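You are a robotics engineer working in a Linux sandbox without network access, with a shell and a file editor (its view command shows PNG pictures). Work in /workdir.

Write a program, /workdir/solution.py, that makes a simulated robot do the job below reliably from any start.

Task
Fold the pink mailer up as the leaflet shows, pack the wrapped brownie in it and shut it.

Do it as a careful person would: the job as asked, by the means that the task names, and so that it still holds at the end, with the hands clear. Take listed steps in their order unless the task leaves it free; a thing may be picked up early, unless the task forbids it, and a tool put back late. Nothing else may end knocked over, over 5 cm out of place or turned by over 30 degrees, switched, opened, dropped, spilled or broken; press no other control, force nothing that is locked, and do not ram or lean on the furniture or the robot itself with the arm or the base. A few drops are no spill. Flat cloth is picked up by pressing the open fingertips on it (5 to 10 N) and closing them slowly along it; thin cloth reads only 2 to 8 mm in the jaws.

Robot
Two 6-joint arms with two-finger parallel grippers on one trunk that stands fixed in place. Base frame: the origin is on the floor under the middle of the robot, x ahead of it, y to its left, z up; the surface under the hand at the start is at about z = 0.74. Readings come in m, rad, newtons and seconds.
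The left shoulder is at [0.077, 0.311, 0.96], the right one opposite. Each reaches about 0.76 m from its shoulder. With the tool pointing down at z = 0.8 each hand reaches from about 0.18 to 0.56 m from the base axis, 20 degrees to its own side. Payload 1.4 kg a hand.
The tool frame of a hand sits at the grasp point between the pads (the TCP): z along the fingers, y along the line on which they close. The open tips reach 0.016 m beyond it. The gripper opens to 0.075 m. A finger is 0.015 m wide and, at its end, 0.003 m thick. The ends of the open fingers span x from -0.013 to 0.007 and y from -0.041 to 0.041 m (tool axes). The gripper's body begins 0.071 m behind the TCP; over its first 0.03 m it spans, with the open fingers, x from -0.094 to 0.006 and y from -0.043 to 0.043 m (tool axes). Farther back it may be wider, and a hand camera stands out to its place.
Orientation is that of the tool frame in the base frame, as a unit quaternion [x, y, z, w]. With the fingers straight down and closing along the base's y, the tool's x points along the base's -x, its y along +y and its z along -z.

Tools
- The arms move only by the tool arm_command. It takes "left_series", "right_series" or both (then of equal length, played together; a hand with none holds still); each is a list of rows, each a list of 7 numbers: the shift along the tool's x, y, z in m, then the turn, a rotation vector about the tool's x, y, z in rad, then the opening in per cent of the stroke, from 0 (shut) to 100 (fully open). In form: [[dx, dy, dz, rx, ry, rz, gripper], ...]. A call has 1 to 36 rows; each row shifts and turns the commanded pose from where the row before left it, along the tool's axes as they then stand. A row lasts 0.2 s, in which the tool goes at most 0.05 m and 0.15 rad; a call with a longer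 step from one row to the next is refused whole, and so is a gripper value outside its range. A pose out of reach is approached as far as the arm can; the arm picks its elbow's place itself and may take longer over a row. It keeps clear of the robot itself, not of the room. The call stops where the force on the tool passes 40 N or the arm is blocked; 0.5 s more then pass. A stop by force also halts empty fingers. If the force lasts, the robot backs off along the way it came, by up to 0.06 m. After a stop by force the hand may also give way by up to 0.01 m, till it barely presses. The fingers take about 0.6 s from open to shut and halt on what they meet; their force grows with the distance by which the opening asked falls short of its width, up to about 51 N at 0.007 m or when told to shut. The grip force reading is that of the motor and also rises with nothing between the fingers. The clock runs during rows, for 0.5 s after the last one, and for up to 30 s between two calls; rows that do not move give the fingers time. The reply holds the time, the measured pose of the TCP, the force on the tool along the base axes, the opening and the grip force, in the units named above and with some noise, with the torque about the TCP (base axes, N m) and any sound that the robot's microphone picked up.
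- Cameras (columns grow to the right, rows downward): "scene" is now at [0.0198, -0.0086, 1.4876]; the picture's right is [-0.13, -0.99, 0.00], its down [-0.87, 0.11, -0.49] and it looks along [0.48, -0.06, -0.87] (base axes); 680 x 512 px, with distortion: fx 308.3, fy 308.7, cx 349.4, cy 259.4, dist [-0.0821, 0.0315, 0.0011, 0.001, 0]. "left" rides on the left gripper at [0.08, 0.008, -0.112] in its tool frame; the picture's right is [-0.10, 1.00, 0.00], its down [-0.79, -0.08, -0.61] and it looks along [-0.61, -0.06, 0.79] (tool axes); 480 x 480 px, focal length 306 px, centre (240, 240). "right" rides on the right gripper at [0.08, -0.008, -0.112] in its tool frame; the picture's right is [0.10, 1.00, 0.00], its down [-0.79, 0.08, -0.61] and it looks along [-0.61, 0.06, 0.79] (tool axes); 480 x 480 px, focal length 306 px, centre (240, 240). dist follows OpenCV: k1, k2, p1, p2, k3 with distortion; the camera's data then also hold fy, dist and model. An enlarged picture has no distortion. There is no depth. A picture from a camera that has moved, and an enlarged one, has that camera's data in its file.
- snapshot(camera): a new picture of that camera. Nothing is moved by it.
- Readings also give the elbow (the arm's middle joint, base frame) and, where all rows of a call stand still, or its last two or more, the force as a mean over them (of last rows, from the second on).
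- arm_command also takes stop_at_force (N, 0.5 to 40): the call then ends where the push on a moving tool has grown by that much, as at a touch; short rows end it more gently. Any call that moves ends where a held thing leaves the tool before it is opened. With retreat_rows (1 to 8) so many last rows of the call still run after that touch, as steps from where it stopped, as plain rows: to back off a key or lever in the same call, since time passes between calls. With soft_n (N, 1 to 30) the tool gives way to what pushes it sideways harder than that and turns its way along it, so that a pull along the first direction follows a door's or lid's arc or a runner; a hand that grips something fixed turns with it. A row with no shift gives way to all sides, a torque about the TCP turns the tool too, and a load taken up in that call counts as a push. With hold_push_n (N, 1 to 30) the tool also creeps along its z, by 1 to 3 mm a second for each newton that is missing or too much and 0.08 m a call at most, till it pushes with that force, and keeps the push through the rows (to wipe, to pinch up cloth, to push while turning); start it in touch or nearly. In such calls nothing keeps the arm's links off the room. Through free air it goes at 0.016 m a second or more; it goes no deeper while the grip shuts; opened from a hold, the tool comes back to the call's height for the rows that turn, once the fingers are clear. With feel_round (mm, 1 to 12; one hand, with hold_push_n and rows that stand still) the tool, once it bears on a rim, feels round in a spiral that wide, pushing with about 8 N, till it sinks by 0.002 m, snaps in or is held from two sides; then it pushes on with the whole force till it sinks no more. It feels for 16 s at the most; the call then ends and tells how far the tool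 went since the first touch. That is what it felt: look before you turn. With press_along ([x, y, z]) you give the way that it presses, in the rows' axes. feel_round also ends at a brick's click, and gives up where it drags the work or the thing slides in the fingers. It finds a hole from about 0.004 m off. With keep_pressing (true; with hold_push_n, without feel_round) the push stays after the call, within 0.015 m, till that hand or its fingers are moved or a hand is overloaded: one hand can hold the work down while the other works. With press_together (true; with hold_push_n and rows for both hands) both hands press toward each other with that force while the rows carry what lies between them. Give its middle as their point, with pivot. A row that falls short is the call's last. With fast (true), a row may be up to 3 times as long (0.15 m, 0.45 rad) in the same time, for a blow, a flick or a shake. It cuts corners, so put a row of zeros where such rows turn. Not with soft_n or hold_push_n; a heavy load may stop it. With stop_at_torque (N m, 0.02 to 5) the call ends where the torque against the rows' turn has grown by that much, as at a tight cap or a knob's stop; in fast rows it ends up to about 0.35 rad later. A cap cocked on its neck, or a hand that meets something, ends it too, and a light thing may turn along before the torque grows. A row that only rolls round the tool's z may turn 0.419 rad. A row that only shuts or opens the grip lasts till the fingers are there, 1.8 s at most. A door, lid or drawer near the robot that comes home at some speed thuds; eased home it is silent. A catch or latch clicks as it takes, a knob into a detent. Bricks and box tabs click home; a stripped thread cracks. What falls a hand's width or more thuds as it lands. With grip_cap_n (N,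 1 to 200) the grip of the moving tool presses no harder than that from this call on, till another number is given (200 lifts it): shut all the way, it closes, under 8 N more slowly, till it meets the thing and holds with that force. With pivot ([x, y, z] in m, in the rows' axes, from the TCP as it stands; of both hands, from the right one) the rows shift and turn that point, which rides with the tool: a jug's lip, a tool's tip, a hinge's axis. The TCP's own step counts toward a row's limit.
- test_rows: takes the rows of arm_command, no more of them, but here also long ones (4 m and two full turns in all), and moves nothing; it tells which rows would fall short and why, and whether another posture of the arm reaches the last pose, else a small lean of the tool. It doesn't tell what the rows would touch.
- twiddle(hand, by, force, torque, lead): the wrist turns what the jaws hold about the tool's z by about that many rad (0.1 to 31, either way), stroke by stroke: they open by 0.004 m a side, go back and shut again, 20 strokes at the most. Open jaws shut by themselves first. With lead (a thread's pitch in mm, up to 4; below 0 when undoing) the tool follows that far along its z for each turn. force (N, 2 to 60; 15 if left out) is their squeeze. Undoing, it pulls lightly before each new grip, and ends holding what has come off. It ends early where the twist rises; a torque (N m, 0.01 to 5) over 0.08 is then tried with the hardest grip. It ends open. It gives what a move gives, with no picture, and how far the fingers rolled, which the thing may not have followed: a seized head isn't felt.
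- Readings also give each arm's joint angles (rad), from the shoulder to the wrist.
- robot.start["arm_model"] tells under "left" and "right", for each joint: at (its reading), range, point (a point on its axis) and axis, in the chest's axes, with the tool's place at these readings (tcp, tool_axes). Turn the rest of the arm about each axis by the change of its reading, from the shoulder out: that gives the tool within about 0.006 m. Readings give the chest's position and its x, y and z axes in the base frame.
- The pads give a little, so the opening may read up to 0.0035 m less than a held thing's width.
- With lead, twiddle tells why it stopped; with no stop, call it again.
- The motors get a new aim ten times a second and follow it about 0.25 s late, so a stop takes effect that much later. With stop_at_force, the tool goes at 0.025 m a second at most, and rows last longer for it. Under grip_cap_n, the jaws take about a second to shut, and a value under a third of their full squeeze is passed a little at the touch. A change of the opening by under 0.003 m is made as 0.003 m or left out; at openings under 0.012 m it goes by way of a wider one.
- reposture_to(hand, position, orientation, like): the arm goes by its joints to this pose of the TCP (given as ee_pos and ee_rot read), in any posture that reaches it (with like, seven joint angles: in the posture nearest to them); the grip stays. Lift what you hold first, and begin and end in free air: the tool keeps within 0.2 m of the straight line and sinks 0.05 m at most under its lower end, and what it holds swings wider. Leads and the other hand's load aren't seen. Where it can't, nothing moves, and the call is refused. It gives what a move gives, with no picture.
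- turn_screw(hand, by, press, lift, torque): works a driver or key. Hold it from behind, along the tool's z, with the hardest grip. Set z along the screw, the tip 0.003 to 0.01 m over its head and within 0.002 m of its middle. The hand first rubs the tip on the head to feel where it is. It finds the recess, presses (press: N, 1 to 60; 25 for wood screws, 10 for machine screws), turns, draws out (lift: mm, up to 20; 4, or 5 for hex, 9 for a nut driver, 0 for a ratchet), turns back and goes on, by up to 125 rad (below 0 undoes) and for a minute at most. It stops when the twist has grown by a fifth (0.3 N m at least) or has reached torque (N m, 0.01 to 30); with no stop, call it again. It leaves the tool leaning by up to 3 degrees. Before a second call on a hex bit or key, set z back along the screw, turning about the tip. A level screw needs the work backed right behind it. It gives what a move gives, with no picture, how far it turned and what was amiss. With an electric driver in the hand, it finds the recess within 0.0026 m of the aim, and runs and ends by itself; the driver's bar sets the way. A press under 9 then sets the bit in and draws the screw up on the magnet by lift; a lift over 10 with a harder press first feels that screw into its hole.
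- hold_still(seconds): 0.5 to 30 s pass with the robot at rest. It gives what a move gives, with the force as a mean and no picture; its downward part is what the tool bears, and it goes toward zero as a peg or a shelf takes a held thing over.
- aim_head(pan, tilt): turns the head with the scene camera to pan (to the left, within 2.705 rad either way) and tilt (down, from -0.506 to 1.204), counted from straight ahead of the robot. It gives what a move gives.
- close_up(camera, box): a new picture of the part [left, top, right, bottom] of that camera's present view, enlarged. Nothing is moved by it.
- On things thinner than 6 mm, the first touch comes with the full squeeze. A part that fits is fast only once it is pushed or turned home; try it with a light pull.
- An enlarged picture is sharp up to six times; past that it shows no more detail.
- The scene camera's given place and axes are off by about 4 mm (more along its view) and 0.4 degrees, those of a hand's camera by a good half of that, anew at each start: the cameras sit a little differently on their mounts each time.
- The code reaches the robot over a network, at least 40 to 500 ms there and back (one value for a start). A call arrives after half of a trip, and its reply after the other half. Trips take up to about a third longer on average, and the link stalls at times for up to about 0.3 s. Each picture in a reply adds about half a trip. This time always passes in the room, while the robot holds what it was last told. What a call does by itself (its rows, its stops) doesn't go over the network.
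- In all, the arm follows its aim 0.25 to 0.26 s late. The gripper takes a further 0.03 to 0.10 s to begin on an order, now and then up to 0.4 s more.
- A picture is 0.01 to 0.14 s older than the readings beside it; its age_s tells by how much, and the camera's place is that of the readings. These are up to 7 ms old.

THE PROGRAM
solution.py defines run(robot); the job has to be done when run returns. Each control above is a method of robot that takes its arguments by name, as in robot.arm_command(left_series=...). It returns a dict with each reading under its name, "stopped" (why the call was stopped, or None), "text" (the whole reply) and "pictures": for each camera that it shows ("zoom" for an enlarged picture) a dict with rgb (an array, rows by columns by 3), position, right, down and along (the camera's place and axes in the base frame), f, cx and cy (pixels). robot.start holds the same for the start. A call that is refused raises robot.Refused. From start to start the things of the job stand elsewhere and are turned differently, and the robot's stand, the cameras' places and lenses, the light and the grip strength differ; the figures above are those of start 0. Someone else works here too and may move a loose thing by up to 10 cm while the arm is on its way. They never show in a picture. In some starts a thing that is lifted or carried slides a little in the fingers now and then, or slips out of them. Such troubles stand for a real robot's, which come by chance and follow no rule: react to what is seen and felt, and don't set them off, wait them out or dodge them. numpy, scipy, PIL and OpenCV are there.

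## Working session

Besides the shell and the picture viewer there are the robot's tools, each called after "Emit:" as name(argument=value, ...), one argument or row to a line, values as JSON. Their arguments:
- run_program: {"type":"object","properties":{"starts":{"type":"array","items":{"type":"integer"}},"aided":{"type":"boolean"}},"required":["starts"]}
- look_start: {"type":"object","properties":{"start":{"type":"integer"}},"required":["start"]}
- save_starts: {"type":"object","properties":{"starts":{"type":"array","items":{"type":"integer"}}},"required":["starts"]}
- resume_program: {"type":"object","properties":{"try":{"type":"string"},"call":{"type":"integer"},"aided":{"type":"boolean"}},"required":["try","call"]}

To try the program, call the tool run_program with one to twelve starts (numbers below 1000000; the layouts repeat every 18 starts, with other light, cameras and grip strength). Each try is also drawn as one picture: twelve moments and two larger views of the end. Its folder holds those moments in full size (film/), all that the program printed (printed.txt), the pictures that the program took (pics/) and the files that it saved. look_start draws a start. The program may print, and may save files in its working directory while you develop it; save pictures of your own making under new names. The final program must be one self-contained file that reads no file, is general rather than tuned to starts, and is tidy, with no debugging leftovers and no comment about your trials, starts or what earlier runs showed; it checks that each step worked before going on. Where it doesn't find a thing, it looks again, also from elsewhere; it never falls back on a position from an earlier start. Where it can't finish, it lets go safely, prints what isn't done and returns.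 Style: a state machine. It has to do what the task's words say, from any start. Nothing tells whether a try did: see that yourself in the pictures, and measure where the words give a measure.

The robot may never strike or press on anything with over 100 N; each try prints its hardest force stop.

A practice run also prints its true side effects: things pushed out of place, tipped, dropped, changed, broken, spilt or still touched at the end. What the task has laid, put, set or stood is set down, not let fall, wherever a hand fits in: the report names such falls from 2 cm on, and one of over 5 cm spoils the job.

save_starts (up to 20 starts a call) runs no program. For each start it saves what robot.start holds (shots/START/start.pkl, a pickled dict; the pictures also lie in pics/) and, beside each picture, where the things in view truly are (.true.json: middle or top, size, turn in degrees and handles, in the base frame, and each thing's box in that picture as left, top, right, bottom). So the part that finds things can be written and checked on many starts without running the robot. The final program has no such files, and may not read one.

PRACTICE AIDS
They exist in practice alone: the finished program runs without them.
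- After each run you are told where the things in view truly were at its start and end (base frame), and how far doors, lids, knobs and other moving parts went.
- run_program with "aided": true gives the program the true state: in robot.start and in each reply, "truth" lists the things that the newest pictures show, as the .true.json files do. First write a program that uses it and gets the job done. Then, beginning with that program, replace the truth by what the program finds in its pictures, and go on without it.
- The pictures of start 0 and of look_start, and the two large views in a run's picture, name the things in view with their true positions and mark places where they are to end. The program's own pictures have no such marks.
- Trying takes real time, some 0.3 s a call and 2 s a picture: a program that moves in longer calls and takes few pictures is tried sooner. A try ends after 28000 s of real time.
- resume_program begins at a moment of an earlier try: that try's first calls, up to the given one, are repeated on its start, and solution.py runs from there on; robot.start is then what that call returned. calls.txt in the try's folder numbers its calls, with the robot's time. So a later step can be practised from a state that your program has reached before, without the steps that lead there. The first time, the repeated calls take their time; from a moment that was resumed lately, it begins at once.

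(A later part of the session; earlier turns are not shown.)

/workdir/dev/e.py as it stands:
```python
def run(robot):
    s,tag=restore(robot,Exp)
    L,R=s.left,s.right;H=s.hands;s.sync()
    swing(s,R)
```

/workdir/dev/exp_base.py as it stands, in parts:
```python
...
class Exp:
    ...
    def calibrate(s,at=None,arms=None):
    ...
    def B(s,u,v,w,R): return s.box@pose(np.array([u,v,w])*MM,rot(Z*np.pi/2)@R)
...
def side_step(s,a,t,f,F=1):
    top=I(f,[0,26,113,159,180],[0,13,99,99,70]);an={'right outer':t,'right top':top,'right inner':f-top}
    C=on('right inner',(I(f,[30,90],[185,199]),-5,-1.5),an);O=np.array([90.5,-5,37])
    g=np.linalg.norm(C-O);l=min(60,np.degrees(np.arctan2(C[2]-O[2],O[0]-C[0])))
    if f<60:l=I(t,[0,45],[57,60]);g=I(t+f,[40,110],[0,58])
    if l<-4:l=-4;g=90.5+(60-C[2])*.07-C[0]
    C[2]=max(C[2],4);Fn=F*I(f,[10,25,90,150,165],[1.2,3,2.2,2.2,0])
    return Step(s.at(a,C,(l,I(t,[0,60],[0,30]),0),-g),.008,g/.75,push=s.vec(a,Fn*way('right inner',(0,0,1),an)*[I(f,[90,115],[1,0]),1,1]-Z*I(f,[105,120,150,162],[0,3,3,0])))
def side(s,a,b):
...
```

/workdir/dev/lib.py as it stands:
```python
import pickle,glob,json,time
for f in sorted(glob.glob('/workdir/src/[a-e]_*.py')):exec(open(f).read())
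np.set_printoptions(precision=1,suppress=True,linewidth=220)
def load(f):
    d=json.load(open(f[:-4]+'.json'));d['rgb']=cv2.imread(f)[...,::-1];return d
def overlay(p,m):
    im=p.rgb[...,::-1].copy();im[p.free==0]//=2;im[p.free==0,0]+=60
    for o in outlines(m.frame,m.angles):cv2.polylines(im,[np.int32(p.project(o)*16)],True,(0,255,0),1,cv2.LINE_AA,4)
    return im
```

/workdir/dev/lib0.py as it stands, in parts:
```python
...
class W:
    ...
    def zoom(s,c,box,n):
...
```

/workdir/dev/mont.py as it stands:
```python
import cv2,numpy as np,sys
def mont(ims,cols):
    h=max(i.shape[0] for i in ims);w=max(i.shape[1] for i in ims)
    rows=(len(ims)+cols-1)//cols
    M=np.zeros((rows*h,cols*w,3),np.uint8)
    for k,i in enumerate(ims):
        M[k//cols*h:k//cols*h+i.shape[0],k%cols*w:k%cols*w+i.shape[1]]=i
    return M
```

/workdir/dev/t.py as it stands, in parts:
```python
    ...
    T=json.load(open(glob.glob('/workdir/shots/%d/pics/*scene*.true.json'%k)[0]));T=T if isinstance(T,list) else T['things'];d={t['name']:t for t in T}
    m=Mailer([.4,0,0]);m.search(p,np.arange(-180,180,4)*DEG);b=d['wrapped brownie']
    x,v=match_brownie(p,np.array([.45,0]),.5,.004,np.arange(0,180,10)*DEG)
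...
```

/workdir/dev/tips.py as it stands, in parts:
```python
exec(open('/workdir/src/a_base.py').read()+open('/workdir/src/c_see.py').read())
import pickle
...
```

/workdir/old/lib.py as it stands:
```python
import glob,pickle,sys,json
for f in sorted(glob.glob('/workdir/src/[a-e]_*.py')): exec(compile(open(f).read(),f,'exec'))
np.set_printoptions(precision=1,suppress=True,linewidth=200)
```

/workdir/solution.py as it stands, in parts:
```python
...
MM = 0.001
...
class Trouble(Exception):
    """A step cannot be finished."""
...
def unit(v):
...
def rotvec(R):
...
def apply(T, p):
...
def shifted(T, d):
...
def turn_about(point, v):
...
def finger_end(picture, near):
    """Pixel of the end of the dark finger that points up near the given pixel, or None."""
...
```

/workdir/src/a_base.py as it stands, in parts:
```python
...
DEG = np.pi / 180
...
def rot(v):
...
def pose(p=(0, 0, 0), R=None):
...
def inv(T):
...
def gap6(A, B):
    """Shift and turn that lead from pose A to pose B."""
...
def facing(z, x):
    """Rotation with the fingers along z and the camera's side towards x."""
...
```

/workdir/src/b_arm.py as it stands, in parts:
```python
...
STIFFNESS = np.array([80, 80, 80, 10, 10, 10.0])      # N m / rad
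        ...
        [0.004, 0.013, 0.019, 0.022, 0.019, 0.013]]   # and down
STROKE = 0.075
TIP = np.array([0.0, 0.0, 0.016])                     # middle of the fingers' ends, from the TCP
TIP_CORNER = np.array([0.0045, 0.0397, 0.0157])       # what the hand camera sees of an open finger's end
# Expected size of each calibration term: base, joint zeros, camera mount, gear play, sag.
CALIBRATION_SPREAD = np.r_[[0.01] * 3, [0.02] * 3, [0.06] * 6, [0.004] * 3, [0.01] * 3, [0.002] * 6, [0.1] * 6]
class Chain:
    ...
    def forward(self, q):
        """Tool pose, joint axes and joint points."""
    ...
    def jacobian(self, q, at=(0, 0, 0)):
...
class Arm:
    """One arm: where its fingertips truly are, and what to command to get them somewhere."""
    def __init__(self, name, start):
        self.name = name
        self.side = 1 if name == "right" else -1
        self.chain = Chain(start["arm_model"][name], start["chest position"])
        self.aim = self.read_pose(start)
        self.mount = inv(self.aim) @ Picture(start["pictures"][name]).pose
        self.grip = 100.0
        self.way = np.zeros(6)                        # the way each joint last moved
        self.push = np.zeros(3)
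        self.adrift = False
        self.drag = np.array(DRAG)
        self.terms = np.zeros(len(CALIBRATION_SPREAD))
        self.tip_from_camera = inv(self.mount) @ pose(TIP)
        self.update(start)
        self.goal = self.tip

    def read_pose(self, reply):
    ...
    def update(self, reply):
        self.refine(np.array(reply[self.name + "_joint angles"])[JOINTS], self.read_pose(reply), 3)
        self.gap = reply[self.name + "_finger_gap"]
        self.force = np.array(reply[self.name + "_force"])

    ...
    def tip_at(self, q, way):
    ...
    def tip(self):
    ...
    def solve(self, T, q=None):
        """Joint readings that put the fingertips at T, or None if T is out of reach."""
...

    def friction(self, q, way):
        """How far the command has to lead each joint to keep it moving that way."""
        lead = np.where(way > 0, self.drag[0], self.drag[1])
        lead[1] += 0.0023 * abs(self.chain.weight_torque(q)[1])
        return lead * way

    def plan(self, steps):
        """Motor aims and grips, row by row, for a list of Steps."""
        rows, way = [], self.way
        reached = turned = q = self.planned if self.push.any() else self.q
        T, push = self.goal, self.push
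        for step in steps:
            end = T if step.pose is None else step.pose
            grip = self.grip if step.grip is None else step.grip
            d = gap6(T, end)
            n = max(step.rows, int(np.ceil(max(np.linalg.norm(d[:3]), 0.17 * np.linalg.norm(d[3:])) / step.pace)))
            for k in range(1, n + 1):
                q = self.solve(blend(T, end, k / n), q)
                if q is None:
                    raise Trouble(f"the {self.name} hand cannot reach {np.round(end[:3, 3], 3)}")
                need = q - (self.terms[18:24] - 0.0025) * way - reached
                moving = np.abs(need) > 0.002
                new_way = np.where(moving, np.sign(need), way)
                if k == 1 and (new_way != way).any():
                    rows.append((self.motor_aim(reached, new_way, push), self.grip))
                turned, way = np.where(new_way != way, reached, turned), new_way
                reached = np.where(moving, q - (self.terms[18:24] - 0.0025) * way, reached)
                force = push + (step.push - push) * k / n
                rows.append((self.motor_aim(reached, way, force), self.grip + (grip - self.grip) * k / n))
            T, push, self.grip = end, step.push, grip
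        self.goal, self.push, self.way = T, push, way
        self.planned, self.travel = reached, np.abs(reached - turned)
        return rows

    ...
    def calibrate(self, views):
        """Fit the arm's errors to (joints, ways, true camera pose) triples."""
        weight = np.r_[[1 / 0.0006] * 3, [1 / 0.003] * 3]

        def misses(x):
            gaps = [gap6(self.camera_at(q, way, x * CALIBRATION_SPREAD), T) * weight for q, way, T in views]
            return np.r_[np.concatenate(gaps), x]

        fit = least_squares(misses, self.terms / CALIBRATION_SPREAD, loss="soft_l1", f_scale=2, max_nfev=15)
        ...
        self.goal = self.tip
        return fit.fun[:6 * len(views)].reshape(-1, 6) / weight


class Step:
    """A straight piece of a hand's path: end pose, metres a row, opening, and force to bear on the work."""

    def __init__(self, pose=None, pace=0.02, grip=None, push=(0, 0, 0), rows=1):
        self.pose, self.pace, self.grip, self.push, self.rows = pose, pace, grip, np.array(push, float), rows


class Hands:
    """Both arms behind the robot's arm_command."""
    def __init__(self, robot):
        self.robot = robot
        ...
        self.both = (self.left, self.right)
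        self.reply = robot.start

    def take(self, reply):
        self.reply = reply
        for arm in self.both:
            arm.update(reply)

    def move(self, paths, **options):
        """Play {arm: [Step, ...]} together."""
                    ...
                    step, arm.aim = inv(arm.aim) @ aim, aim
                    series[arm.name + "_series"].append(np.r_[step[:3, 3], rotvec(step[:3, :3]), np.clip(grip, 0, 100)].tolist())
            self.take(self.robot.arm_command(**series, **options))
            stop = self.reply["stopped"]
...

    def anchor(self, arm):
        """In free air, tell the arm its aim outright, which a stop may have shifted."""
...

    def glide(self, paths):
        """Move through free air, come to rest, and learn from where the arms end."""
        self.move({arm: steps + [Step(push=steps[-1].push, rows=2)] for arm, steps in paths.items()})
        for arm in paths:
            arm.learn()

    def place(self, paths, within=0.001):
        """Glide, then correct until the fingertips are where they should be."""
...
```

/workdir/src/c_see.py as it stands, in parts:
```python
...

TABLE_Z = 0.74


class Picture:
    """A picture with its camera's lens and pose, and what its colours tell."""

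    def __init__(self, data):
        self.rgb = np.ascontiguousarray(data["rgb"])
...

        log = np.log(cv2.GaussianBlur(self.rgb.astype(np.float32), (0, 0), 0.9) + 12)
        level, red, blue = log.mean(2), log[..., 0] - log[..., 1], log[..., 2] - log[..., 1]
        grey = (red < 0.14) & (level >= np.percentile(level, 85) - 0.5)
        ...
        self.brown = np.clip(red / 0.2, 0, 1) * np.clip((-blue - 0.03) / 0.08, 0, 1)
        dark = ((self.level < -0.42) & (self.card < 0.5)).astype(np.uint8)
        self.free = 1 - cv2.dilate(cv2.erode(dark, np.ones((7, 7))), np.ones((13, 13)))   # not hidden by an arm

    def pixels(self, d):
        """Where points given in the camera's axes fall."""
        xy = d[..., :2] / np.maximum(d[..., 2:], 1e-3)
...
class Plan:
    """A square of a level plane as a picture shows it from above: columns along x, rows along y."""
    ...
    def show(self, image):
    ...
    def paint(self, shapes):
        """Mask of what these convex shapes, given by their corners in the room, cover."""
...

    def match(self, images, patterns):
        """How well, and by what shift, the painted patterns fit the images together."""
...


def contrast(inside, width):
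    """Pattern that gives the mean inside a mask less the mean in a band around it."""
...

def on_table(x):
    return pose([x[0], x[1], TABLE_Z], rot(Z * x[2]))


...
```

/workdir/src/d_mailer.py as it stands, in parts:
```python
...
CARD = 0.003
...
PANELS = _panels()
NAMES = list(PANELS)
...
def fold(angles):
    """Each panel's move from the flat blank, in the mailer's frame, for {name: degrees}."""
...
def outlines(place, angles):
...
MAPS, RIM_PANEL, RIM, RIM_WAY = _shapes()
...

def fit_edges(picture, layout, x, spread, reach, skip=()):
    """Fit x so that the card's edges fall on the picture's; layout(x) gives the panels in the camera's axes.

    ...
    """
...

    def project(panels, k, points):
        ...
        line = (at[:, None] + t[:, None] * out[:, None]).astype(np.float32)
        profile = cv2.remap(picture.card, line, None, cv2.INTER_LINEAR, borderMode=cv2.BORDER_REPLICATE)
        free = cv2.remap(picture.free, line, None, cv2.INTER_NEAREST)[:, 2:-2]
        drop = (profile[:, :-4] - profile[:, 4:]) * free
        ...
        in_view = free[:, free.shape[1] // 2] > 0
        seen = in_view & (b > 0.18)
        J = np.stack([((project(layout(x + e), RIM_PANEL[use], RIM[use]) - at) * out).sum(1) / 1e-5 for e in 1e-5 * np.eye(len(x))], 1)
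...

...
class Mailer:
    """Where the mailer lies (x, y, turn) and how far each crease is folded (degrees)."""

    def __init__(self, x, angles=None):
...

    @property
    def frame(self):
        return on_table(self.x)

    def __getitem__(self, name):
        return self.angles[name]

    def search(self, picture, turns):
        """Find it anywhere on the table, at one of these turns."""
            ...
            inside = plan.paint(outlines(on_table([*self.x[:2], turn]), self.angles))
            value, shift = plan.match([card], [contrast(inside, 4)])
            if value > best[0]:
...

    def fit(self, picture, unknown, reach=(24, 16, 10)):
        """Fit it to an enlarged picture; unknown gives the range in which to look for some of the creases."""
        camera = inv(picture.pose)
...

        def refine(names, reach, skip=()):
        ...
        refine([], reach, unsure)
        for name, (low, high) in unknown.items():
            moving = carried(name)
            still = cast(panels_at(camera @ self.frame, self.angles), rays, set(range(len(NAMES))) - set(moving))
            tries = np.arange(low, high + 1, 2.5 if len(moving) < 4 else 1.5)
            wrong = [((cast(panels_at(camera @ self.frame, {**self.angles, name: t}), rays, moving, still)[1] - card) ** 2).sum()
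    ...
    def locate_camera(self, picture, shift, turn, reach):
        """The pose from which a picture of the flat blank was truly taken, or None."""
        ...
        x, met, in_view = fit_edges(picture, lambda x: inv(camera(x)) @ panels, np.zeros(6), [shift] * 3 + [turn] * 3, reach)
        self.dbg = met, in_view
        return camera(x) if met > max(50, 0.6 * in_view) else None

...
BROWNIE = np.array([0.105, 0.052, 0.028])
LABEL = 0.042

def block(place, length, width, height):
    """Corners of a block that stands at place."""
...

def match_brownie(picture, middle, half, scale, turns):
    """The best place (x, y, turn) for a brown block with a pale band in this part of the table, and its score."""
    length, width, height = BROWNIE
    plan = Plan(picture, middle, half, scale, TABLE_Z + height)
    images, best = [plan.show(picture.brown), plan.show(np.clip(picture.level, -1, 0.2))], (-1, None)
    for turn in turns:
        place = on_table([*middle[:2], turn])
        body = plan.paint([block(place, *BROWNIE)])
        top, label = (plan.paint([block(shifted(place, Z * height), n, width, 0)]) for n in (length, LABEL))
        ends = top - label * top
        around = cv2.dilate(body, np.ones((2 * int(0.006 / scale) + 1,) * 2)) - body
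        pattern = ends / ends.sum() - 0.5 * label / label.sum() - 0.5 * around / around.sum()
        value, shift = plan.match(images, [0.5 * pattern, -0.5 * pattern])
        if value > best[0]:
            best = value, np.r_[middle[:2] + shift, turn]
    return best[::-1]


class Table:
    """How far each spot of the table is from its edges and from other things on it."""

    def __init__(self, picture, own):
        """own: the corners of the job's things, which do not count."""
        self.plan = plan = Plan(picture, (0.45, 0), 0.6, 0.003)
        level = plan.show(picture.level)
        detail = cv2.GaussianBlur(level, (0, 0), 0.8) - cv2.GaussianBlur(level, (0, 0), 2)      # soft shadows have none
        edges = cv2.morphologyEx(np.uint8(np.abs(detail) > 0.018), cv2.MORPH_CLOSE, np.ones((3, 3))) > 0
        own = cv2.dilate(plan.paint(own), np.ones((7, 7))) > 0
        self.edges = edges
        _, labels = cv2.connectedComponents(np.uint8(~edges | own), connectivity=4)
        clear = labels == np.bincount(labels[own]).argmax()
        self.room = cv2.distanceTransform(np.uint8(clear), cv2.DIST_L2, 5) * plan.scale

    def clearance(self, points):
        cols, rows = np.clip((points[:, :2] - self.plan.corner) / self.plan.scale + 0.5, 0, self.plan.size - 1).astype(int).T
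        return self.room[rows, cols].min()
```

```bash
cd /workdir && python3 - <<'E'
s=open('src/c_see.py').read()
s=s.replace('''        log = np.log(cv2.GaussianBlur(self.rgb.astype(np.float32), (0, 0), 0.9) + 12)
''','''        log = np.log(cv2.GaussianBlur(self.rgb.astype(np.float32), (0, 0), 0.8) + 12)
''')
s=s.replace('''        dark = ((self.level''','''        self.rosy = np.exp(level) * (np.exp(red) - 1) * np.clip((blue + 0.16) / 0.06, 0, 1)
        self.bright = np.exp(log[..., 0]) - 12
        dark = ((self.level''')
s=s.replace("def __init__(self, data):","def __init__(self, data, gripper=False):")
s=s.replace('''# not hidden by an arm
''','''# not hidden by an arm
        if gripper:
            self.free = cv2.fillPoly(np.ones_like(dark), [np.array(GRIPPER)], 0)
''')
s=s.replace('''TABLE_Z = 0.74
''','''TABLE_Z = 0.74
# The part of a hand camera's picture that its own open gripper hides.
GRIPPER = [(0, 290), (145, 175), (175, 175), (170, 325), (298, 335), (298, 175), (335, 175), (480, 300), (480, 480), (0, 480)]
''')
open('src/c_see.py','w').write(s)
s=open('src/d_mailer.py').read()
s=s.replace('''        profile = cv2.remap(picture.card, line, None, cv2.INTER_LINEAR, borderMode=cv2.BORDER_REPLICATE)
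''','''        profile = cv2.remap(picture.card if far > 5 else getattr(picture, FINE), line, None, cv2.INTER_LINEAR, borderMode=cv2.BORDER_REPLICATE)
        if far <= 5:
            profile /= profile.max(1, keepdims=True).clip(10)
''').replace("seen = in_view & (b > 0.18)","seen = in_view & (b > (0.18 if far > 5 else LEAST))")
s=s.replace("def fit_edges(","FINE, LEAST = 'rosy', .15\ndef fit_edges(")
open('src/d_mailer.py','w').write(s)
E
cat > dev/t2.py <<'E'
exec(open('/workdir/dev/lib.py').read())
import sys
old={};exec(''.join(open('/workdir/old/%s.py'%n).read() for n in('a_base','b_arm','c_see','d_mailer')),old)
am,log=pickle.load(open('/workdir/runs/004_start5/log.pkl','rb'));st=pickle.load(open('/workdir/shots/5/start.pkl','rb'))
m=Mailer([.3408,.0042,-84.8*DEG])
for h in('right','left'):
  for mode in('old','card','rosy','bright'):
    a=Arm(h,st);views=[];FINE=mode;LEAST={'bright':.06}.get(mode,.15);rat=[];ref=[]
    for L in log[:47]:
        d=L.get('pics',{}).get(h)
        if d is None:continue
        p=Picture(d,True);a.update(L['r']);a.refine(a.q,p.pose@inv(a.mount),30);qc=a.q
        for _ in range(3):qc=qc+np.linalg.solve(a.chain.jacobian(qc),gap6(a.chain.forward(qc)[0],pose(*L['cmd'][h])))
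        if mode=='card':p.card=p.card*1;p.cardx=p.card*100;FINE='cardx'
        if mode=='old':
            C=inv(m.frame)@p.pose;place=lambda x:pose(C[:3,3]+x[:3],rot(x[3:])@C[:3,:3])
            x,n,nv=old['fit_rim'](old['Picture'](d),place,np.zeros(6),[.01]*3+[.1]*3,old['hand_mask']());T=m.frame@place(x) if n>.7*nv else None;m.dbg=n,nv
        else:T=m.locate_camera(p,.01,.1,(30,30,20,14,8,5,3,3,3))
        rat.append(m.dbg[0]/m.dbg[1])
        if T is not None:views.append((a.q,np.sign(qc-a.q),T))
    r=a.calibrate(views);tips=np.array([a.tip_at(q,w)[:3,3] for q,w,_ in views[:8]])
    print(h,mode,len(views),len(rat),'%.2f %.2f'%(np.median(rat),min(rat)),np.round(r.std(0)*1000,2).tolist(),a.tip_at(a.chain.at*0+np.array([-.7*-a.side,.6,1.2,1.,1.5,0])*0+QQ[h] if h in(QQ:=globals().setdefault('QQ',{})) else QQ.setdefault(h,a.solve(pose([.36,-.06*a.side,.75],facing(-Z+.6*a.side*Y,-X)))),0)[:3,3]*1000)
E
sed -i 's/,a.tip_at(a.chain.at\*0.*$/,a.tip_at(QQ.setdefault(h,a.solve(pose([.36,-.06*a.side,.75],facing(-Z+.6*a.side*Y,-X)))),0)[:3,3]*1000)/; s/^m=Mailer/QQ={};m=Mailer/' dev/t2.py; python3 dev/t2.py
```

```text
right old 22 22 0.98 0.89 [0.41, 0.45, 0.44, 2.1, 1.85, 1.82] [360. -60. 750.]
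right card 22 22 0.73 0.62 [0.93, 1.16, 1.07, 4.97, 4.65, 2.43] [360.9 -59.3 750. ]
right rosy 22 22 0.94 0.84 [0.68, 0.51, 0.71, 2.09, 2.88, 1.54] [360.  -59.9 750.2]
right bright 22 22 0.98 0.88 [0.71, 0.44, 0.77, 1.84, 3.23, 1.69] [360.1 -60.1 750. ]
left old 22 22 0.99 0.94 [0.6, 0.4, 0.32, 0.98, 2.03, 1.85] [360.  60. 750.]
left card 20 22 0.73 0.50 [0.8, 1.17, 1.08, 4.47, 3.62, 2.29] [360.5  59.1 749.9]
left rosy 22 22 0.94 0.75 [0.53, 0.73, 0.57, 2.86, 2.0, 2.09] [360.2  59.6 749.9]
left bright 22 22 0.98 0.94 [0.64, 0.64, 0.43, 2.33, 2.41, 1.93] [360.1  59.8 749.7]
```

```bash
cd /workdir && python3 - <<'E'
s=open('src/d_mailer.py').read()
s=s.replace("FINE, LEAST = 'rosy', .15\n","").replace("getattr(picture, FINE)","picture.rosy").replace("seen = in_view & (b > (0.18 if far > 5 else LEAST))","seen = in_view & (b > 0.16)")
a=s.index("def match_brownie");b=s.index("class Table")
s=s[:a]+'''def match_brownie(picture, middle, half, scale, turns):
    """Score and place (x, y, turn) of the best match, near middle, for two dark brown ends about a pale band."""
    length, width, height = BROWNIE
    plan = Plan(picture, middle, half, scale, TABLE_Z + height)
    image, best = plan.show(0.5 * picture.brown - np.clip(picture.level, -0.8, 0.2)), (-1, None)
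    for turn in turns:
        place = on_table([*middle[:2], turn])
        body = plan.paint([block(place, *BROWNIE)])
        around = cv2.dilate(body, np.ones((2 * int(0.007 / scale) + 1,) * 2)) - body
        band, *ends = (plan.paint([block(place @ pose([n * (length + BAND) / 4, 0, height]), (length - BAND) / 2 if n else BAND, width, 0)])
                       for n in (0, -1, 1))
        rims = [around * cv2.dilate(end, np.ones((2 * int(0.016 / scale) + 1,) * 2)) for end in ends]
        x, y, w, h = cv2.boundingRect(np.uint8(around))
        band, end1, end2, rim1, rim2 = (cv2.matchTemplate(image, part[y:y + h, x:x + w] / part.sum(), cv2.TM_CCORR) for part in (band, *ends, *rims))
        steps = np.array([end1 - band, end2 - band, end1 - rim1, end2 - rim2])
        _, value, _, at = cv2.minMaxLoc(0.6 * steps.min(0) + 0.4 * steps.mean(0))
        if value > best[0]:
            best = value, np.r_[middle[:2] + (np.array(at) - (x, y)) * scale, turn]
    return best


'''+s[b:]
s=s.replace("LABEL = 0.042","BAND = 0.042")
open('src/d_mailer.py','w').write(s)
s=open('src/c_see.py').read()
s=s.replace("        self.bright = np.exp(log[..., 0]) - 12\n","")
open('src/c_see.py','w').write(s)
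E
cat > dev/t3.py <<'E'
exec(open('/workdir/dev/lib.py').read())
for k in range(18):
    st=pickle.load(open('/workdir/shots/%d/start.pkl'%k,'rb'));t0=time.time();p=Picture(st['pictures']['scene'])
    T=json.load(open(glob.glob('/workdir/shots/%d/pics/*scene*.true.json'%k)[0]));T=T if isinstance(T,list) else T['things'];d={t['name']:t for t in T};b=d['wrapped brownie']
    v,x=match_brownie(p,np.array([.45,0]),.5,.004,np.arange(0,180,10)*DEG)
    c=np.int32(p.project(np.r_[x[:2],.75]));w=(slice(c[1]-30,c[1]+30),slice(c[0]-30,c[0]+30));p.brown[w]=0;p.level[w]=0
    print(k,(x[:2]-b['centre'][:2])*1000,round((x[2]/DEG-b['yaw']+90)%180-90),'%.2f/%.2f %.1fs'%(v,match_brownie(p,np.array([.45,0]),.5,.004,np.arange(0,180,10)*DEG)[0],time.time()-t0),end=' | ')
print()
for f in('051_start5/pics/340','051_start5/pics/347','051_start5/pics/361','051_start5/pics/369','043_start5/pics/268'):
    p=Picture(load('/workdir/runs/%s_zoom.png'%f));t0=time.time();v,x=match_brownie(p,np.array([.4,0]),.1,.001,np.arange(80,112,2)*DEG);print(f,'%.2f'%v,x*[1000,1000,1/DEG],'%.1fs'%(time.time()-t0))
E
python3 dev/t3.py; grep -v '^ \|box' runs/051_start5/printed.txt | head -4 | cut -c1-100
cat > dev/t.py <<'E'
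exec(open('/workdir/dev/lib.py').read())
import sys
BOXED={'front':89,'back':90,**{s+' '+n:v for s in('left','right') for n,v in(('front ear',90),('back ear',90),('outer',90),('top',81),('inner',99))}}
ab=lambda n:''.join(w[0] for w in n.split()).upper() if ' ' in n else n
C=[('007/081',(.341,.004,-85),{},{}),
('033/177',(.387,.001,-86),{'front':89.2,'back':81.5,'lid':1,'right front ear':16.9,'right back ear':-18.3,'left back ear':-18.3,'left wing':15.1},{'back':(50,100),'front':(20,100)}),
('034/219',(.39,.001,-86),{'front':89.8,'back':67.3,'lid':1,'right front ear':92.8,'right back ear':86.5,'left front ear':92.4,'left back ear':86.5,'left wing':14.5},{'back':(50,100),'right back ear':(-20,110),'right front ear':(0,110)}),
('051/340',(.396,.001,-86),{**BOXED,'right wing':172,'left wing':-2},{'right wing':(0,175)}),
('051/369',(.403,-.005,-81),{**BOXED,'right wing':103,'left wing':108,'lid':3,'tuck':112},{'tuck':(0,120)}),
('052/394',(.398,-.004,-84),{**BOXED,'right wing':100,'left wing':100,'lid':91.5,'tuck':88},{'lid':(40,95)})]
rng=np.random.default_rng(0)
for k,x0,an,unk in C:
  p=Picture(load('/workdir/runs/%s_start5/pics/%s_zoom.png'%tuple(k.split('/'))))
  for _ in range(3):
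    x=np.array(x0)*[1,1,DEG];m=Mailer(x+rng.uniform(-1,1,3)*[.008,.008,.05],{n:v+(rng.uniform(-12,12) if n in unk else 0) for n,v in an.items()})
    t0=time.time();m.fit(p,unk);print(k,(m.x-x)*[1000,1000,1/DEG],' '.join('%s%+.0f'%(ab(n),m[n]-v) for n,v in an.items() if abs(m[n]-v)>1.5 or n in unk),'met %.2f wrong %.3f %.1fs'%(m.met,m.wrong,time.time()-t0))
E
python3 dev/t.py
```

```text
0 [-4.  4.] -2 0.65/0.28 0.5s | 1 [5. 6.] -4 0.68/0.32 0.5s | 2 [-5. -4.] 0 0.57/0.27 0.4s | 3 [0. 2.] -1 0.79/0.19 0.5s | 4 [-4. -6.] 4 0.71/0.28 0.5s | 5 [0. 4.] -1 0.73/0.30 0.5s | 6 [8. 0.] 3 0.46/0.33 0.4s | 7 [7. 2.] 0 0.77/0.32 0.4s | 8 [4. 3.] 4 0.48/0.29 0.4s | 9 [-12.   2.] 3 0.59/0.26 0.5s | 10 [-7. -2.] 3 0.72/0.22 0.4s | 11 [ 8. -4.] 2 0.76/0.28 0.4s | 12 [-3.  2.] 0 0.69/0.24 0.4s | 13 [ 0. -1.] 4 0.33/0.23 0.5s | 14 [  8. -10.] 2 0.42/0.29 0.5s | 15 [-3. -1.] -3 0.85/0.27 0.5s | 16 [176.  63.] 88 0.29/0.28 0.5s | 17 [2. 4.] -2 0.77/0.32 0.5s | 
051_start5/pics/340 0.77 [406.  -2.  92.] 1.1s
051_start5/pics/347 0.75 [407.   1.  92.] 1.0s
051_start5/pics/361 0.49 [401.  -6. 100.] 0.9s
051_start5/pics/369 0.49 [409.  -7. 100.] 1.0s
043_start5/pics/268 0.16 [362. -34. 110.] 1.0s
restored /workdir/state/sides_253_637.1_245573463.pkl 0.0000
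gap 0.0519
[ 1.6  8.9 17. ]
== ckpt packed call 266 t 674.2
007/081 [ 1.5 -2.4 -0.2]  met 0.86 wrong 0.003 0.6s
007/081 [ 1.5 -2.4 -0.2]  met 0.86 wrong 0.003 0.6s
007/081 [ 1.5 -2.4 -0.2]  met 0.86 wrong 0.003 0.3s
033/177 [ 6.8  0.8 -1.6] front-47 back+2 LW+3 met 0.33 wrong 0.028 1.5s
033/177 [ 2.  -1.6  0. ] front+0 back-1 met 0.84 wrong 0.003 1.2s
033/177 [ 2.  -1.6  0. ] front+0 back-1 met 0.84 wrong 0.003 1.1s
034/219 [ 2.6 -3.1 -0.3] back-1 RFE+1 RBE+1 met 0.87 wrong 0.026 1.4s
034/219 [ 2.6 -3.1 -0.3] back-1 RFE+1 RBE+1 met 0.87 wrong 0.026 1.7s
034/219 [ 2.6 -3.1 -0.3] back-1 RFE+1 RBE+1 met 0.88 wrong 0.026 1.5s
051/340 [ 2.4 -2.7 -0.1] RW+1 LW+2 met 0.66 wrong 0.061 0.8s
051/340 [ 2.4 -2.7 -0.2] RW+1 LW+2 met 0.70 wrong 0.061 0.8s
051/340 [ 2.3 -2.8 -0.1] RW+1 LW+2 met 0.66 wrong 0.061 0.9s
051/369 [ 2.4 -2.6 -0.5] back-2 lid+2 tuck+7 met 0.75 wrong 0.048 0.8s
051/369 [ 2.4 -2.6 -0.5] back-3 lid+3 tuck+7 met 0.75 wrong 0.048 0.8s
051/369 [ 2.4 -2.6 -0.5] back-2 lid+3 tuck+7 met 0.74 wrong 0.048 0.8s
052/394 [ 2.2 -3.5 -0.8] lid+1 met 0.86 wrong 0.041 1.0s
052/394 [ 2.2 -3.4 -0.8] lid+3 met 0.87 wrong 0.041 1.0s
052/394 [ 2.2 -3.4 -0.8] lid+3 met 0.86 wrong 0.041 1.1s
```

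```bash
cd /workdir && cat > /tmp/m.py <<'E'
import sys,glob;sys.path.insert(0,'/workdir/dev')
exec(open('/workdir/dev/lib.py').read())
from mont import mont
A=[];B=[]
for k in (16,12,6,14,3):
    st=pickle.load(open('/workdir/shots/%d/start.pkl'%k,'rb'));p=Picture(st['pictures']['scene'])
    T=json.load(open(glob.glob('/workdir/shots/%d/pics/*scene*.true.json'%k)[0]));T=T if isinstance(T,list) else T['things'];b={t['name']:t for t in T}['wrapped brownie']
    P=Plan(p,b['centre'],.1,.0008,.768);A.append(P.show(p.rgb)[...,::-1]);B.append(cv2.applyColorMap(np.uint8(np.clip(P.show(.5*p.brown-np.clip(p.level,-.8,.2))+.2,0,1.5)*170),cv2.COLORMAP_JET))
cv2.imwrite('/workdir/view/a.png',mont(A+B,5))
E
python3 /tmp/m.py
```

```text
(no output)
```

View /workdir/view/a.png

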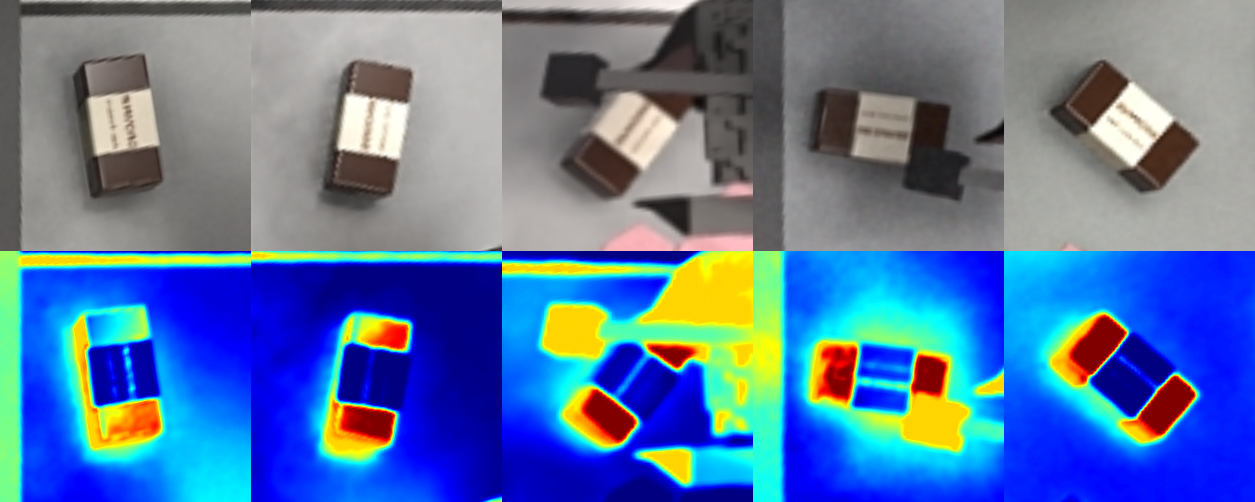

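```bash
cd /workdir && python3 - <<'E'
s=open('src/d_mailer.py').read()
a=s.index("def match_brownie");b=s.index("class Table")
s=s[:a]+'''def match_brownie(picture, middle, half, scale, turns):
    """Score and place (x, y, turn) of the best match, near middle, for two dark brown ends about a pale band."""
    length, width, height = BROWNIE
    plan = Plan(picture, middle, half, scale, TABLE_Z + height)
    image, best = plan.show(np.clip(picture.level, -0.7, 0.6) - 0.3 * picture.brown), (-1, None)
    for turn in turns:
        place = on_table([*middle[:2], turn])
        body = plan.paint([block(place, *BROWNIE)])
        top, band = (plan.paint([block(place @ pose(Z * height), n, width, 0)]) for n in (length, BAND))
        mask = cv2.dilate(body, np.ones((2 * int(0.008 / scale) + 1,) * 2)) - body * (1 - top)
        value, shift = plan.match(image, 1.5 * band - top, mask)
        if value > best[0]:
            best = value, np.r_[middle[:2] + shift, turn]
    return best


'''+s[b:]
s=s.replace("value, shift = plan.match([card], [contrast(inside, 4)])","value, shift = plan.match(card, inside, cv2.dilate(inside, np.ones((9, 9))))")
open('src/d_mailer.py','w').write(s)
s=open('src/c_see.py').read()
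a=s.index("    def match(");b=s.index("def on_table")
s=s[:a]+'''    def match(self, image, pattern, mask):
        """The best correlation of the image with the pattern within the mask, and the shift that gives it."""
        x, y, w, h = cv2.boundingRect(np.uint8(mask))
        weight, pattern = mask[y:y + h, x:x + w] / mask.sum(), pattern[y:y + h, x:x + w]
        pattern = pattern - (pattern * weight).sum()
        mean, square, cross = (cv2.matchTemplate(a, b, cv2.TM_CCORR) for a, b in ((image, weight), (image ** 2, weight), (image, pattern * weight)))
        _, value, _, at = cv2.minMaxLoc(cross / np.sqrt((square - mean ** 2 + 0.02) * (pattern ** 2 * weight).sum()))
        return value, (np.array(at) - (x, y)) * self.scale


'''+s[b:]
open('src/c_see.py','w').write(s)
E
cat >> dev/t3.py <<'E'
for k in range(18):
    st=pickle.load(open('/workdir/shots/%d/start.pkl'%k,'rb'));t0=time.time();p=Picture(st['pictures']['scene'])
    T=json.load(open(glob.glob('/workdir/shots/%d/pics/*scene*.true.json'%k)[0]));T=T if isinstance(T,list) else T['things'];d={t['name']:t for t in T}
    m=Mailer([.4,0,0]);m.search(p,np.arange(-180,180,4)*DEG);b=d['pink mailer']
    print(k,(m.x[:2]-b['centre'][:2])*1000,round(m.x[2]/DEG-b['yaw']),end=' | ')
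E
python3 dev/t3.py
```

```text
0 [-4.  4.] -2 0.77/0.59 0.3s | 1 [5. 6.] -4 0.74/0.55 0.3s | 2 [-5. -4.] 0 0.66/0.58 0.3s | 3 [0. 2.] -1 0.87/0.55 0.3s | 4 [-4. -6.] 4 0.82/0.62 0.3s | 5 [0. 0.] -1 0.85/0.52 0.3s | 6 [4. 0.] 3 0.75/0.54 0.3s | 7 [7. 2.] 0 0.86/0.53 0.3s | 8 [ 0. -1.] 4 0.73/0.58 0.3s | 9 [-8.  2.] 3 0.76/0.62 0.3s | 10 [-7. -6.] 3 0.84/0.56 0.3s | 11 [ 8. -4.] 2 0.83/0.59 0.3s | 12 [-3.  2.] 0 0.80/0.54 0.3s | 13 [4. 3.] 4 0.71/0.52 0.3s | 14 [4. 2.] 2 0.76/0.58 0.3s | 15 [-3. -1.] -3 0.86/0.55 0.3s | 16 [-4. -1.] -2 0.70/0.55 0.3s | 17 [2. 4.] -2 0.85/0.55 0.3s | 
051_start5/pics/340 0.82 [408.  -3.  90.] 0.6s
051_start5/pics/347 0.82 [409.   0.  90.] 0.6s
051_start5/pics/361 0.59 [406.  -7.  92.] 0.7s
051_start5/pics/369 0.58 [414.  -9.  94.] 0.7s
043_start5/pics/268 0.31 [402. -36.  92.] 0.7s
0 [-2.  3.] 1 | 1 [8. 6.] 1 | 2 [-6. -1.] -2 | 3 [ 3. -1.] 0 | 4 [-1. -8.] 0 | 5 [-1. -4.] 1 | 6 [4. 1.] -2 | 7 [4. 1.] 1 | 8 [4. 4.] 0 | 9 [-10.   4.] -2 | 10 [-4. -7.] 1 | 11 [10.  1.] 2 | 12 [-4. -4.] 1 | 13 [8. 5.] 2 | 14 [ 1. -3.] 1 | 15 [ 0. -3.] -2 | 16 [0. 2.] -2 | 17 [0. 7.] -2 | 
```

```bash
cd /workdir && python3 - <<'E'
s=open('src/b_arm.py').read()
s=s.replace('''STROKE = 0.075
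''','''OPEN = 75                                             # mm between the fingers
''')
s=s.replace('''# Expected size of each''','''# The hand's corners that stand out farthest, from the fingertips: its camera, its jaws' rail and its wrist.
HAND = np.array([(0.102, y, z) for y in (-0.02, 0.02) for z in (-0.122, -0.158)]
                + [(x, y, -0.095) for x in (0.006, -0.094) for y in (-0.046, 0.046)] + [(-0.01, 0, -0.2)])
TRUNK_FRONT, TRUNK_TOP = 0.15, 0.90                   # the plate that the shoulders stand on
# Expected size of each''')
s=s.replace("        self.grip = 100.0\n","        self.grip = OPEN\n")
s=s.replace('''self.gap = reply[self.name + "_finger_gap"]
        self.force = np.array(reply[self.name + "_force"])''','''self.gap = reply[self.name + "_finger_gap"] / MM''')
s=s.replace('''    def friction(self, q, way):''','''    def reaches(self, T):
        corners = apply(T, HAND)
        clear = (corners[:, 0] > TRUNK_FRONT + 0.015) | (corners[:, 2] > TRUNK_TOP + 0.02)
        return clear.all() and self.solve(T) is not None

    def stiffness(self, direction):
        """Newtons that it takes to push the fingertips a metre that way."""
        return 1 / ((self.chain.jacobian(self.q, TIP)[:3].T @ direction) ** 2 / STIFFNESS).sum()

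    def friction(self, q, way):''')
s=s.replace('''    """A straight piece of a hand's path: end pose, metres a row, opening, and force to bear on the work."""''','''    """A straight piece of a hand's path: end pose, mm a row, opening in mm, and force to bear on the work."""''')
s=s.replace("pace=0.02, grip=None","pace=20, grip=None").replace("0.17 * np.linalg.norm(d[3:])) / step.pace)","0.17 * np.linalg.norm(d[3:])) / (step.pace * MM))")
s=s.replace('''        self.reply = robot.start

    def take(self, reply):
        self.reply = reply
''','''        self.reply = robot.start
        self.clicks = 0

    def take(self, reply):
        self.reply = reply
        self.clicks += sum(line.count("click") for line in reply["text"].splitlines() if line.startswith("heard"))
''')
s=s.replace('''series[arm.name + "_series"].append(np.r_[step[:3, 3], rotvec(step[:3, :3]), np.clip(grip, 0, 100)].tolist())''','''row = np.r_[step[:3, 3], rotvec(step[:3, :3]), np.clip(100 * grip / OPEN, 0, 100)]
                    series[arm.name + "_series"].append(row.tolist())''')
s=s.replace("def move(self, paths, **options):","def move(self, paths):").replace("arm_command(**series, **options)","arm_command(**series)")
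s=s.replace('''    def anchor(self, arm):''','''    def grip(self, arm, opening, force=200):
        """Work the fingers alone, to this opening or till they press with this force."""
        arm.grip = opening
        rows = [[0, 0, 0, 0, 0, 0, 100 * opening / OPEN]] * (3 if force > 50 else 6)
        self.take(self.robot.arm_command(**{arm.name + "_series": rows}, grip_cap_n=force))
        if self.reply["stopped"]:
            self.lose_aims()

    def lose_aims(self):
        """A stop sets both arms' aims to about where they stand."""
        for arm in self.both:
            arm.aim, arm.adrift = arm.read_pose(self.reply), True

    def anchor(self, arm):''')
s=s.replace('''                for arm in self.both:
                    arm.aim, arm.adrift = arm.read_pose(self.reply), True
                if "left the tool"''','''                self.lose_aims()
                if "left the tool"''')
s=s.replace('''        """Move through free air, come to rest, and learn from where the arms end."""
''','''        """Move through free air, come to rest, and learn from where the arms end."""
        for arm in paths:
            if arm.adrift:
                self.anchor(arm)
''')
open('src/b_arm.py','w').write(s)

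s=open('src/d_mailer.py').read()
s=s.replace('''    def fit(self, picture, unknown, reach=(24, 16, 10)):
        """Fit it to an enlarged picture; unknown gives the range in which to look for some of the creases."""''','''    def fit(self, picture, unknown, reach):
        """Fit it to an enlarged picture; the creases named in unknown may stand at any angle."""''')
s=s.replace('''        for name, (low, high) in unknown.items():
''','''        for name in unknown:
''').replace("tries = np.arange(low, high + 1, 2.5 if len(moving) < 4 else 1.5)","tries = np.arange(-20 if \"ear\" in name else 0, 121, 2.5 if len(moving) < 4 else 1.5)")
s=s.replace("        self.dbg = met, in_view\n","").replace("met > max(50, 0.6 * in_view)","met > max(60, 0.7 * in_view)")
s=s.replace('''    def __getitem__(self, name):
        return self.angles[name]
''','''    @property
    def corners(self):
        return np.concatenate(outlines(self.frame, self.angles))

    def __getitem__(self, name):
        return self.angles[name]
''')
a=s.index("class Table")
s=s[:a]+'''class Table:
    """How far each spot of the table is from its edges and from the other things on it."""

    def __init__(self, picture, own):
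        """own: the shapes of the job's things, which do not count."""
        self.plan = Plan(picture, (0.45, 0), 0.6, 0.003)
        level = self.plan.show(picture.level)
        detail = cv2.GaussianBlur(level, (0, 0), 0.8) - cv2.GaussianBlur(level, (0, 0), 2)      # soft shadows have none
        own = cv2.dilate(self.plan.paint(own), np.ones((7, 7))) > 0
        edges = cv2.morphologyEx(np.uint8(np.abs(detail) > 0.018), cv2.MORPH_CLOSE, np.ones((3, 3))) * ~own
        _, labels, stats, _ = cv2.connectedComponentsWithStats(edges)
        _, labels = cv2.connectedComponents(np.uint8((edges == 0) | (stats[labels, 4] < 150)), connectivity=4)
        self.clear = labels == np.bincount(labels[own]).argmax()

    def room(self, without=()):
        """A function that tells how near points come to anything, these further shapes included."""
        clear = self.clear & (self.plan.paint(without) == 0)
        distance = cv2.distanceTransform(np.uint8(clear), cv2.DIST_L2, 5) * self.plan.scale

        def nearest(points):
            cols, rows = np.clip((points[:, :2] - self.plan.corner) / self.plan.scale + 0.5, 0, self.plan.size - 1).astype(int).T
            return distance[rows, cols].min()
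        return nearest


class Eyes:
    """The scene camera, and what it has shown of the mailer, the brownie and the table."""

    def __init__(self, robot):
        self.robot = robot
        self.fix = np.eye(4)                          # from the camera's given pose to its true one
        self.mailer = Mailer((0.4, 0, 0))
        self.view = self.brownie = self.table = None

    def picture(self, reply, name):
        picture = Picture(reply["pictures"][name])
        picture.pose = self.fix @ picture.pose
        return picture

    def face(self, pan=0.0):
        self.robot.aim_head(pan=pan, tilt=1.12)
        self.snapshot()

    def snapshot(self):
        self.view = self.picture(self.robot.snapshot(camera="scene"), "scene")

    def close_up(self, points, margin):
        """An enlarged picture of these points, with so many of the plain picture's pixels around them."""
        at, size = self.view.project(points), np.array(self.view.card.shape[::-1])
        half = size * min(0.5, ((np.ptp(at, axis=0) / 2 + margin) / size).max())
        middle = np.clip((at.min(0) + at.max(0)) / 2, half, size - half)
        return self.picture(self.robot.close_up(camera="scene", box=np.r_[middle - half, middle + half].tolist()), "zoom")

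    def fit_mailer(self, guess, unknown):
        picture, fits = self.close_up(guess.corners, 14), []
        for reach in ((6,), (24, 16, 10)):
            fits.append(Mailer(guess.x, guess.angles))
            fits[-1].fit(picture, unknown, reach)
            if fits[-1].met > 0.72:
                break
        self.zoom = picture
        return max(fits, key=lambda fit: fit.met)

    def measure(self, expected=None, spread=32):
        """See where the mailer is and how the creases in expected stand; returns how far it has moved."""
        expected, before = expected or {}, self.mailer
        guess = Mailer(before.x, {**before.angles, **expected})
        found = self.fit_mailer(guess, list(expected))
        if found.met < 0.5:
            self.snapshot()
            guess.search(self.view, guess.x[2] + np.arange(-spread, spread + 1, 4) * DEG)
            found = max(found, self.fit_mailer(guess, list(expected)), key=lambda fit: fit.met)
        if found.met < 0.4:
            raise Trouble("the mailer cannot be made out")
        self.mailer = found
        return np.linalg.norm((found.x - before.x) * [1, 1, 0.1])

    def brownie_near(self, x, half=0.1):
        """Look closely for the brownie near x; tells whether it is there."""
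        picture = self.close_up(block(on_table(x), *[2 * half] * 2, 0), 0)
        _, x = match_brownie(picture, x, half, 0.002, np.arange(0, 180, 6) * DEG)
        score, x = match_brownie(picture, x, 0.09, 0.001, x[2] + np.arange(-4.5, 5, 1.5) * DEG)
        self.score = score
        if score > 0.6:
            self.brownie = x
        return score > 0.6

    def find_brownie(self):
        """Look for it all over the table; tells whether it was found."""
        self.snapshot()
        for _ in range(4):
            _, x = match_brownie(self.view, np.array([0.45, -0.05]), 0.5, 0.004, np.arange(0, 180, 10) * DEG)
            if self.brownie_near(x):
                return True
            cv2.circle(self.view.level, np.int32(self.view.project(np.r_[x[:2], TABLE_Z])).tolist(), 25, 0, -1)
        return False

    def true_up(self):
        """Correct the camera's distance and tilt by the flat blank, whose size is known."""
        true = self.mailer.locate_camera(self.zoom, 0.005, 0.005, (5, 3, 3))
        if true is not None:
            self.fix = true @ inv(self.zoom.pose) @ self.fix

    def map_table(self):
        self.snapshot()
        self.table = Table(self.view, outlines(self.mailer.frame, self.mailer.angles) + [block(on_table(self.brownie), *BROWNIE)])
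'''
open('src/d_mailer.py','w').write(s)
E
cat > src/e_job.py <<'E'

# ------------------------------------------------------------ working on it
# Places on the mailer are in mm and are given for the right hand; the left hand gets their mirror image.
# A hand's lean is (out, near, spin) in degrees: its body leans out to its own side and near to the robot,
# and spin turns its camera from the robot's side to its own side.

SQUARE = -90 * DEG
FLAT_PLACE = np.array([0.34, 0, SQUARE])              # here the hands reach the flat lid
WORK_PLACE = np.array([0.39, 0, SQUARE])              # and here they have room in front of the front wall
# Place and lean of the hand for each calibration picture.
VIEWS = [((70, -20, 150), (10, 10, 0)), ((60, 20, 90), (0, 0, 70)), ((90, 30, 70), (45, 0, 0)), ((-10, 0, 90), (25, 0, 90)),
         ((120, 0, 90), (20, 0, -40)), ((30, -60, 80), (10, -15, 10)), ((40, -70, 110), (35, 35, -20)),
         ((110, -60, 70), (50, -10, 40)), ((20, 40, 100), (15, 30, 30)), ((0, -50, 70), (5, 0, 0))]
ramp = np.interp


def leaning(arm, out, near, spin):
    return rot(X * arm.side * out * DEG) @ rot(-Y * near * DEG) @ rot(Z * arm.side * spin * DEG) @ facing(-Z, -X)


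def on(name, point, angles):
    """Where a point of the flat blank goes when the creases are folded so."""
    return apply(fold(angles)[name], np.array(point) * MM) / MM


def turned(name, direction, angles):
    return fold(angles)[name][:3, :3] @ np.array(direction, float)


def backed(T, distance):
    return T @ pose(-Z * distance * MM)


def require(condition, trouble):
    if not condition:
        raise Trouble(trouble)


class Bench:
    """The robot at the table, and the small skills that the job's steps are made of."""

    def __init__(self, robot):
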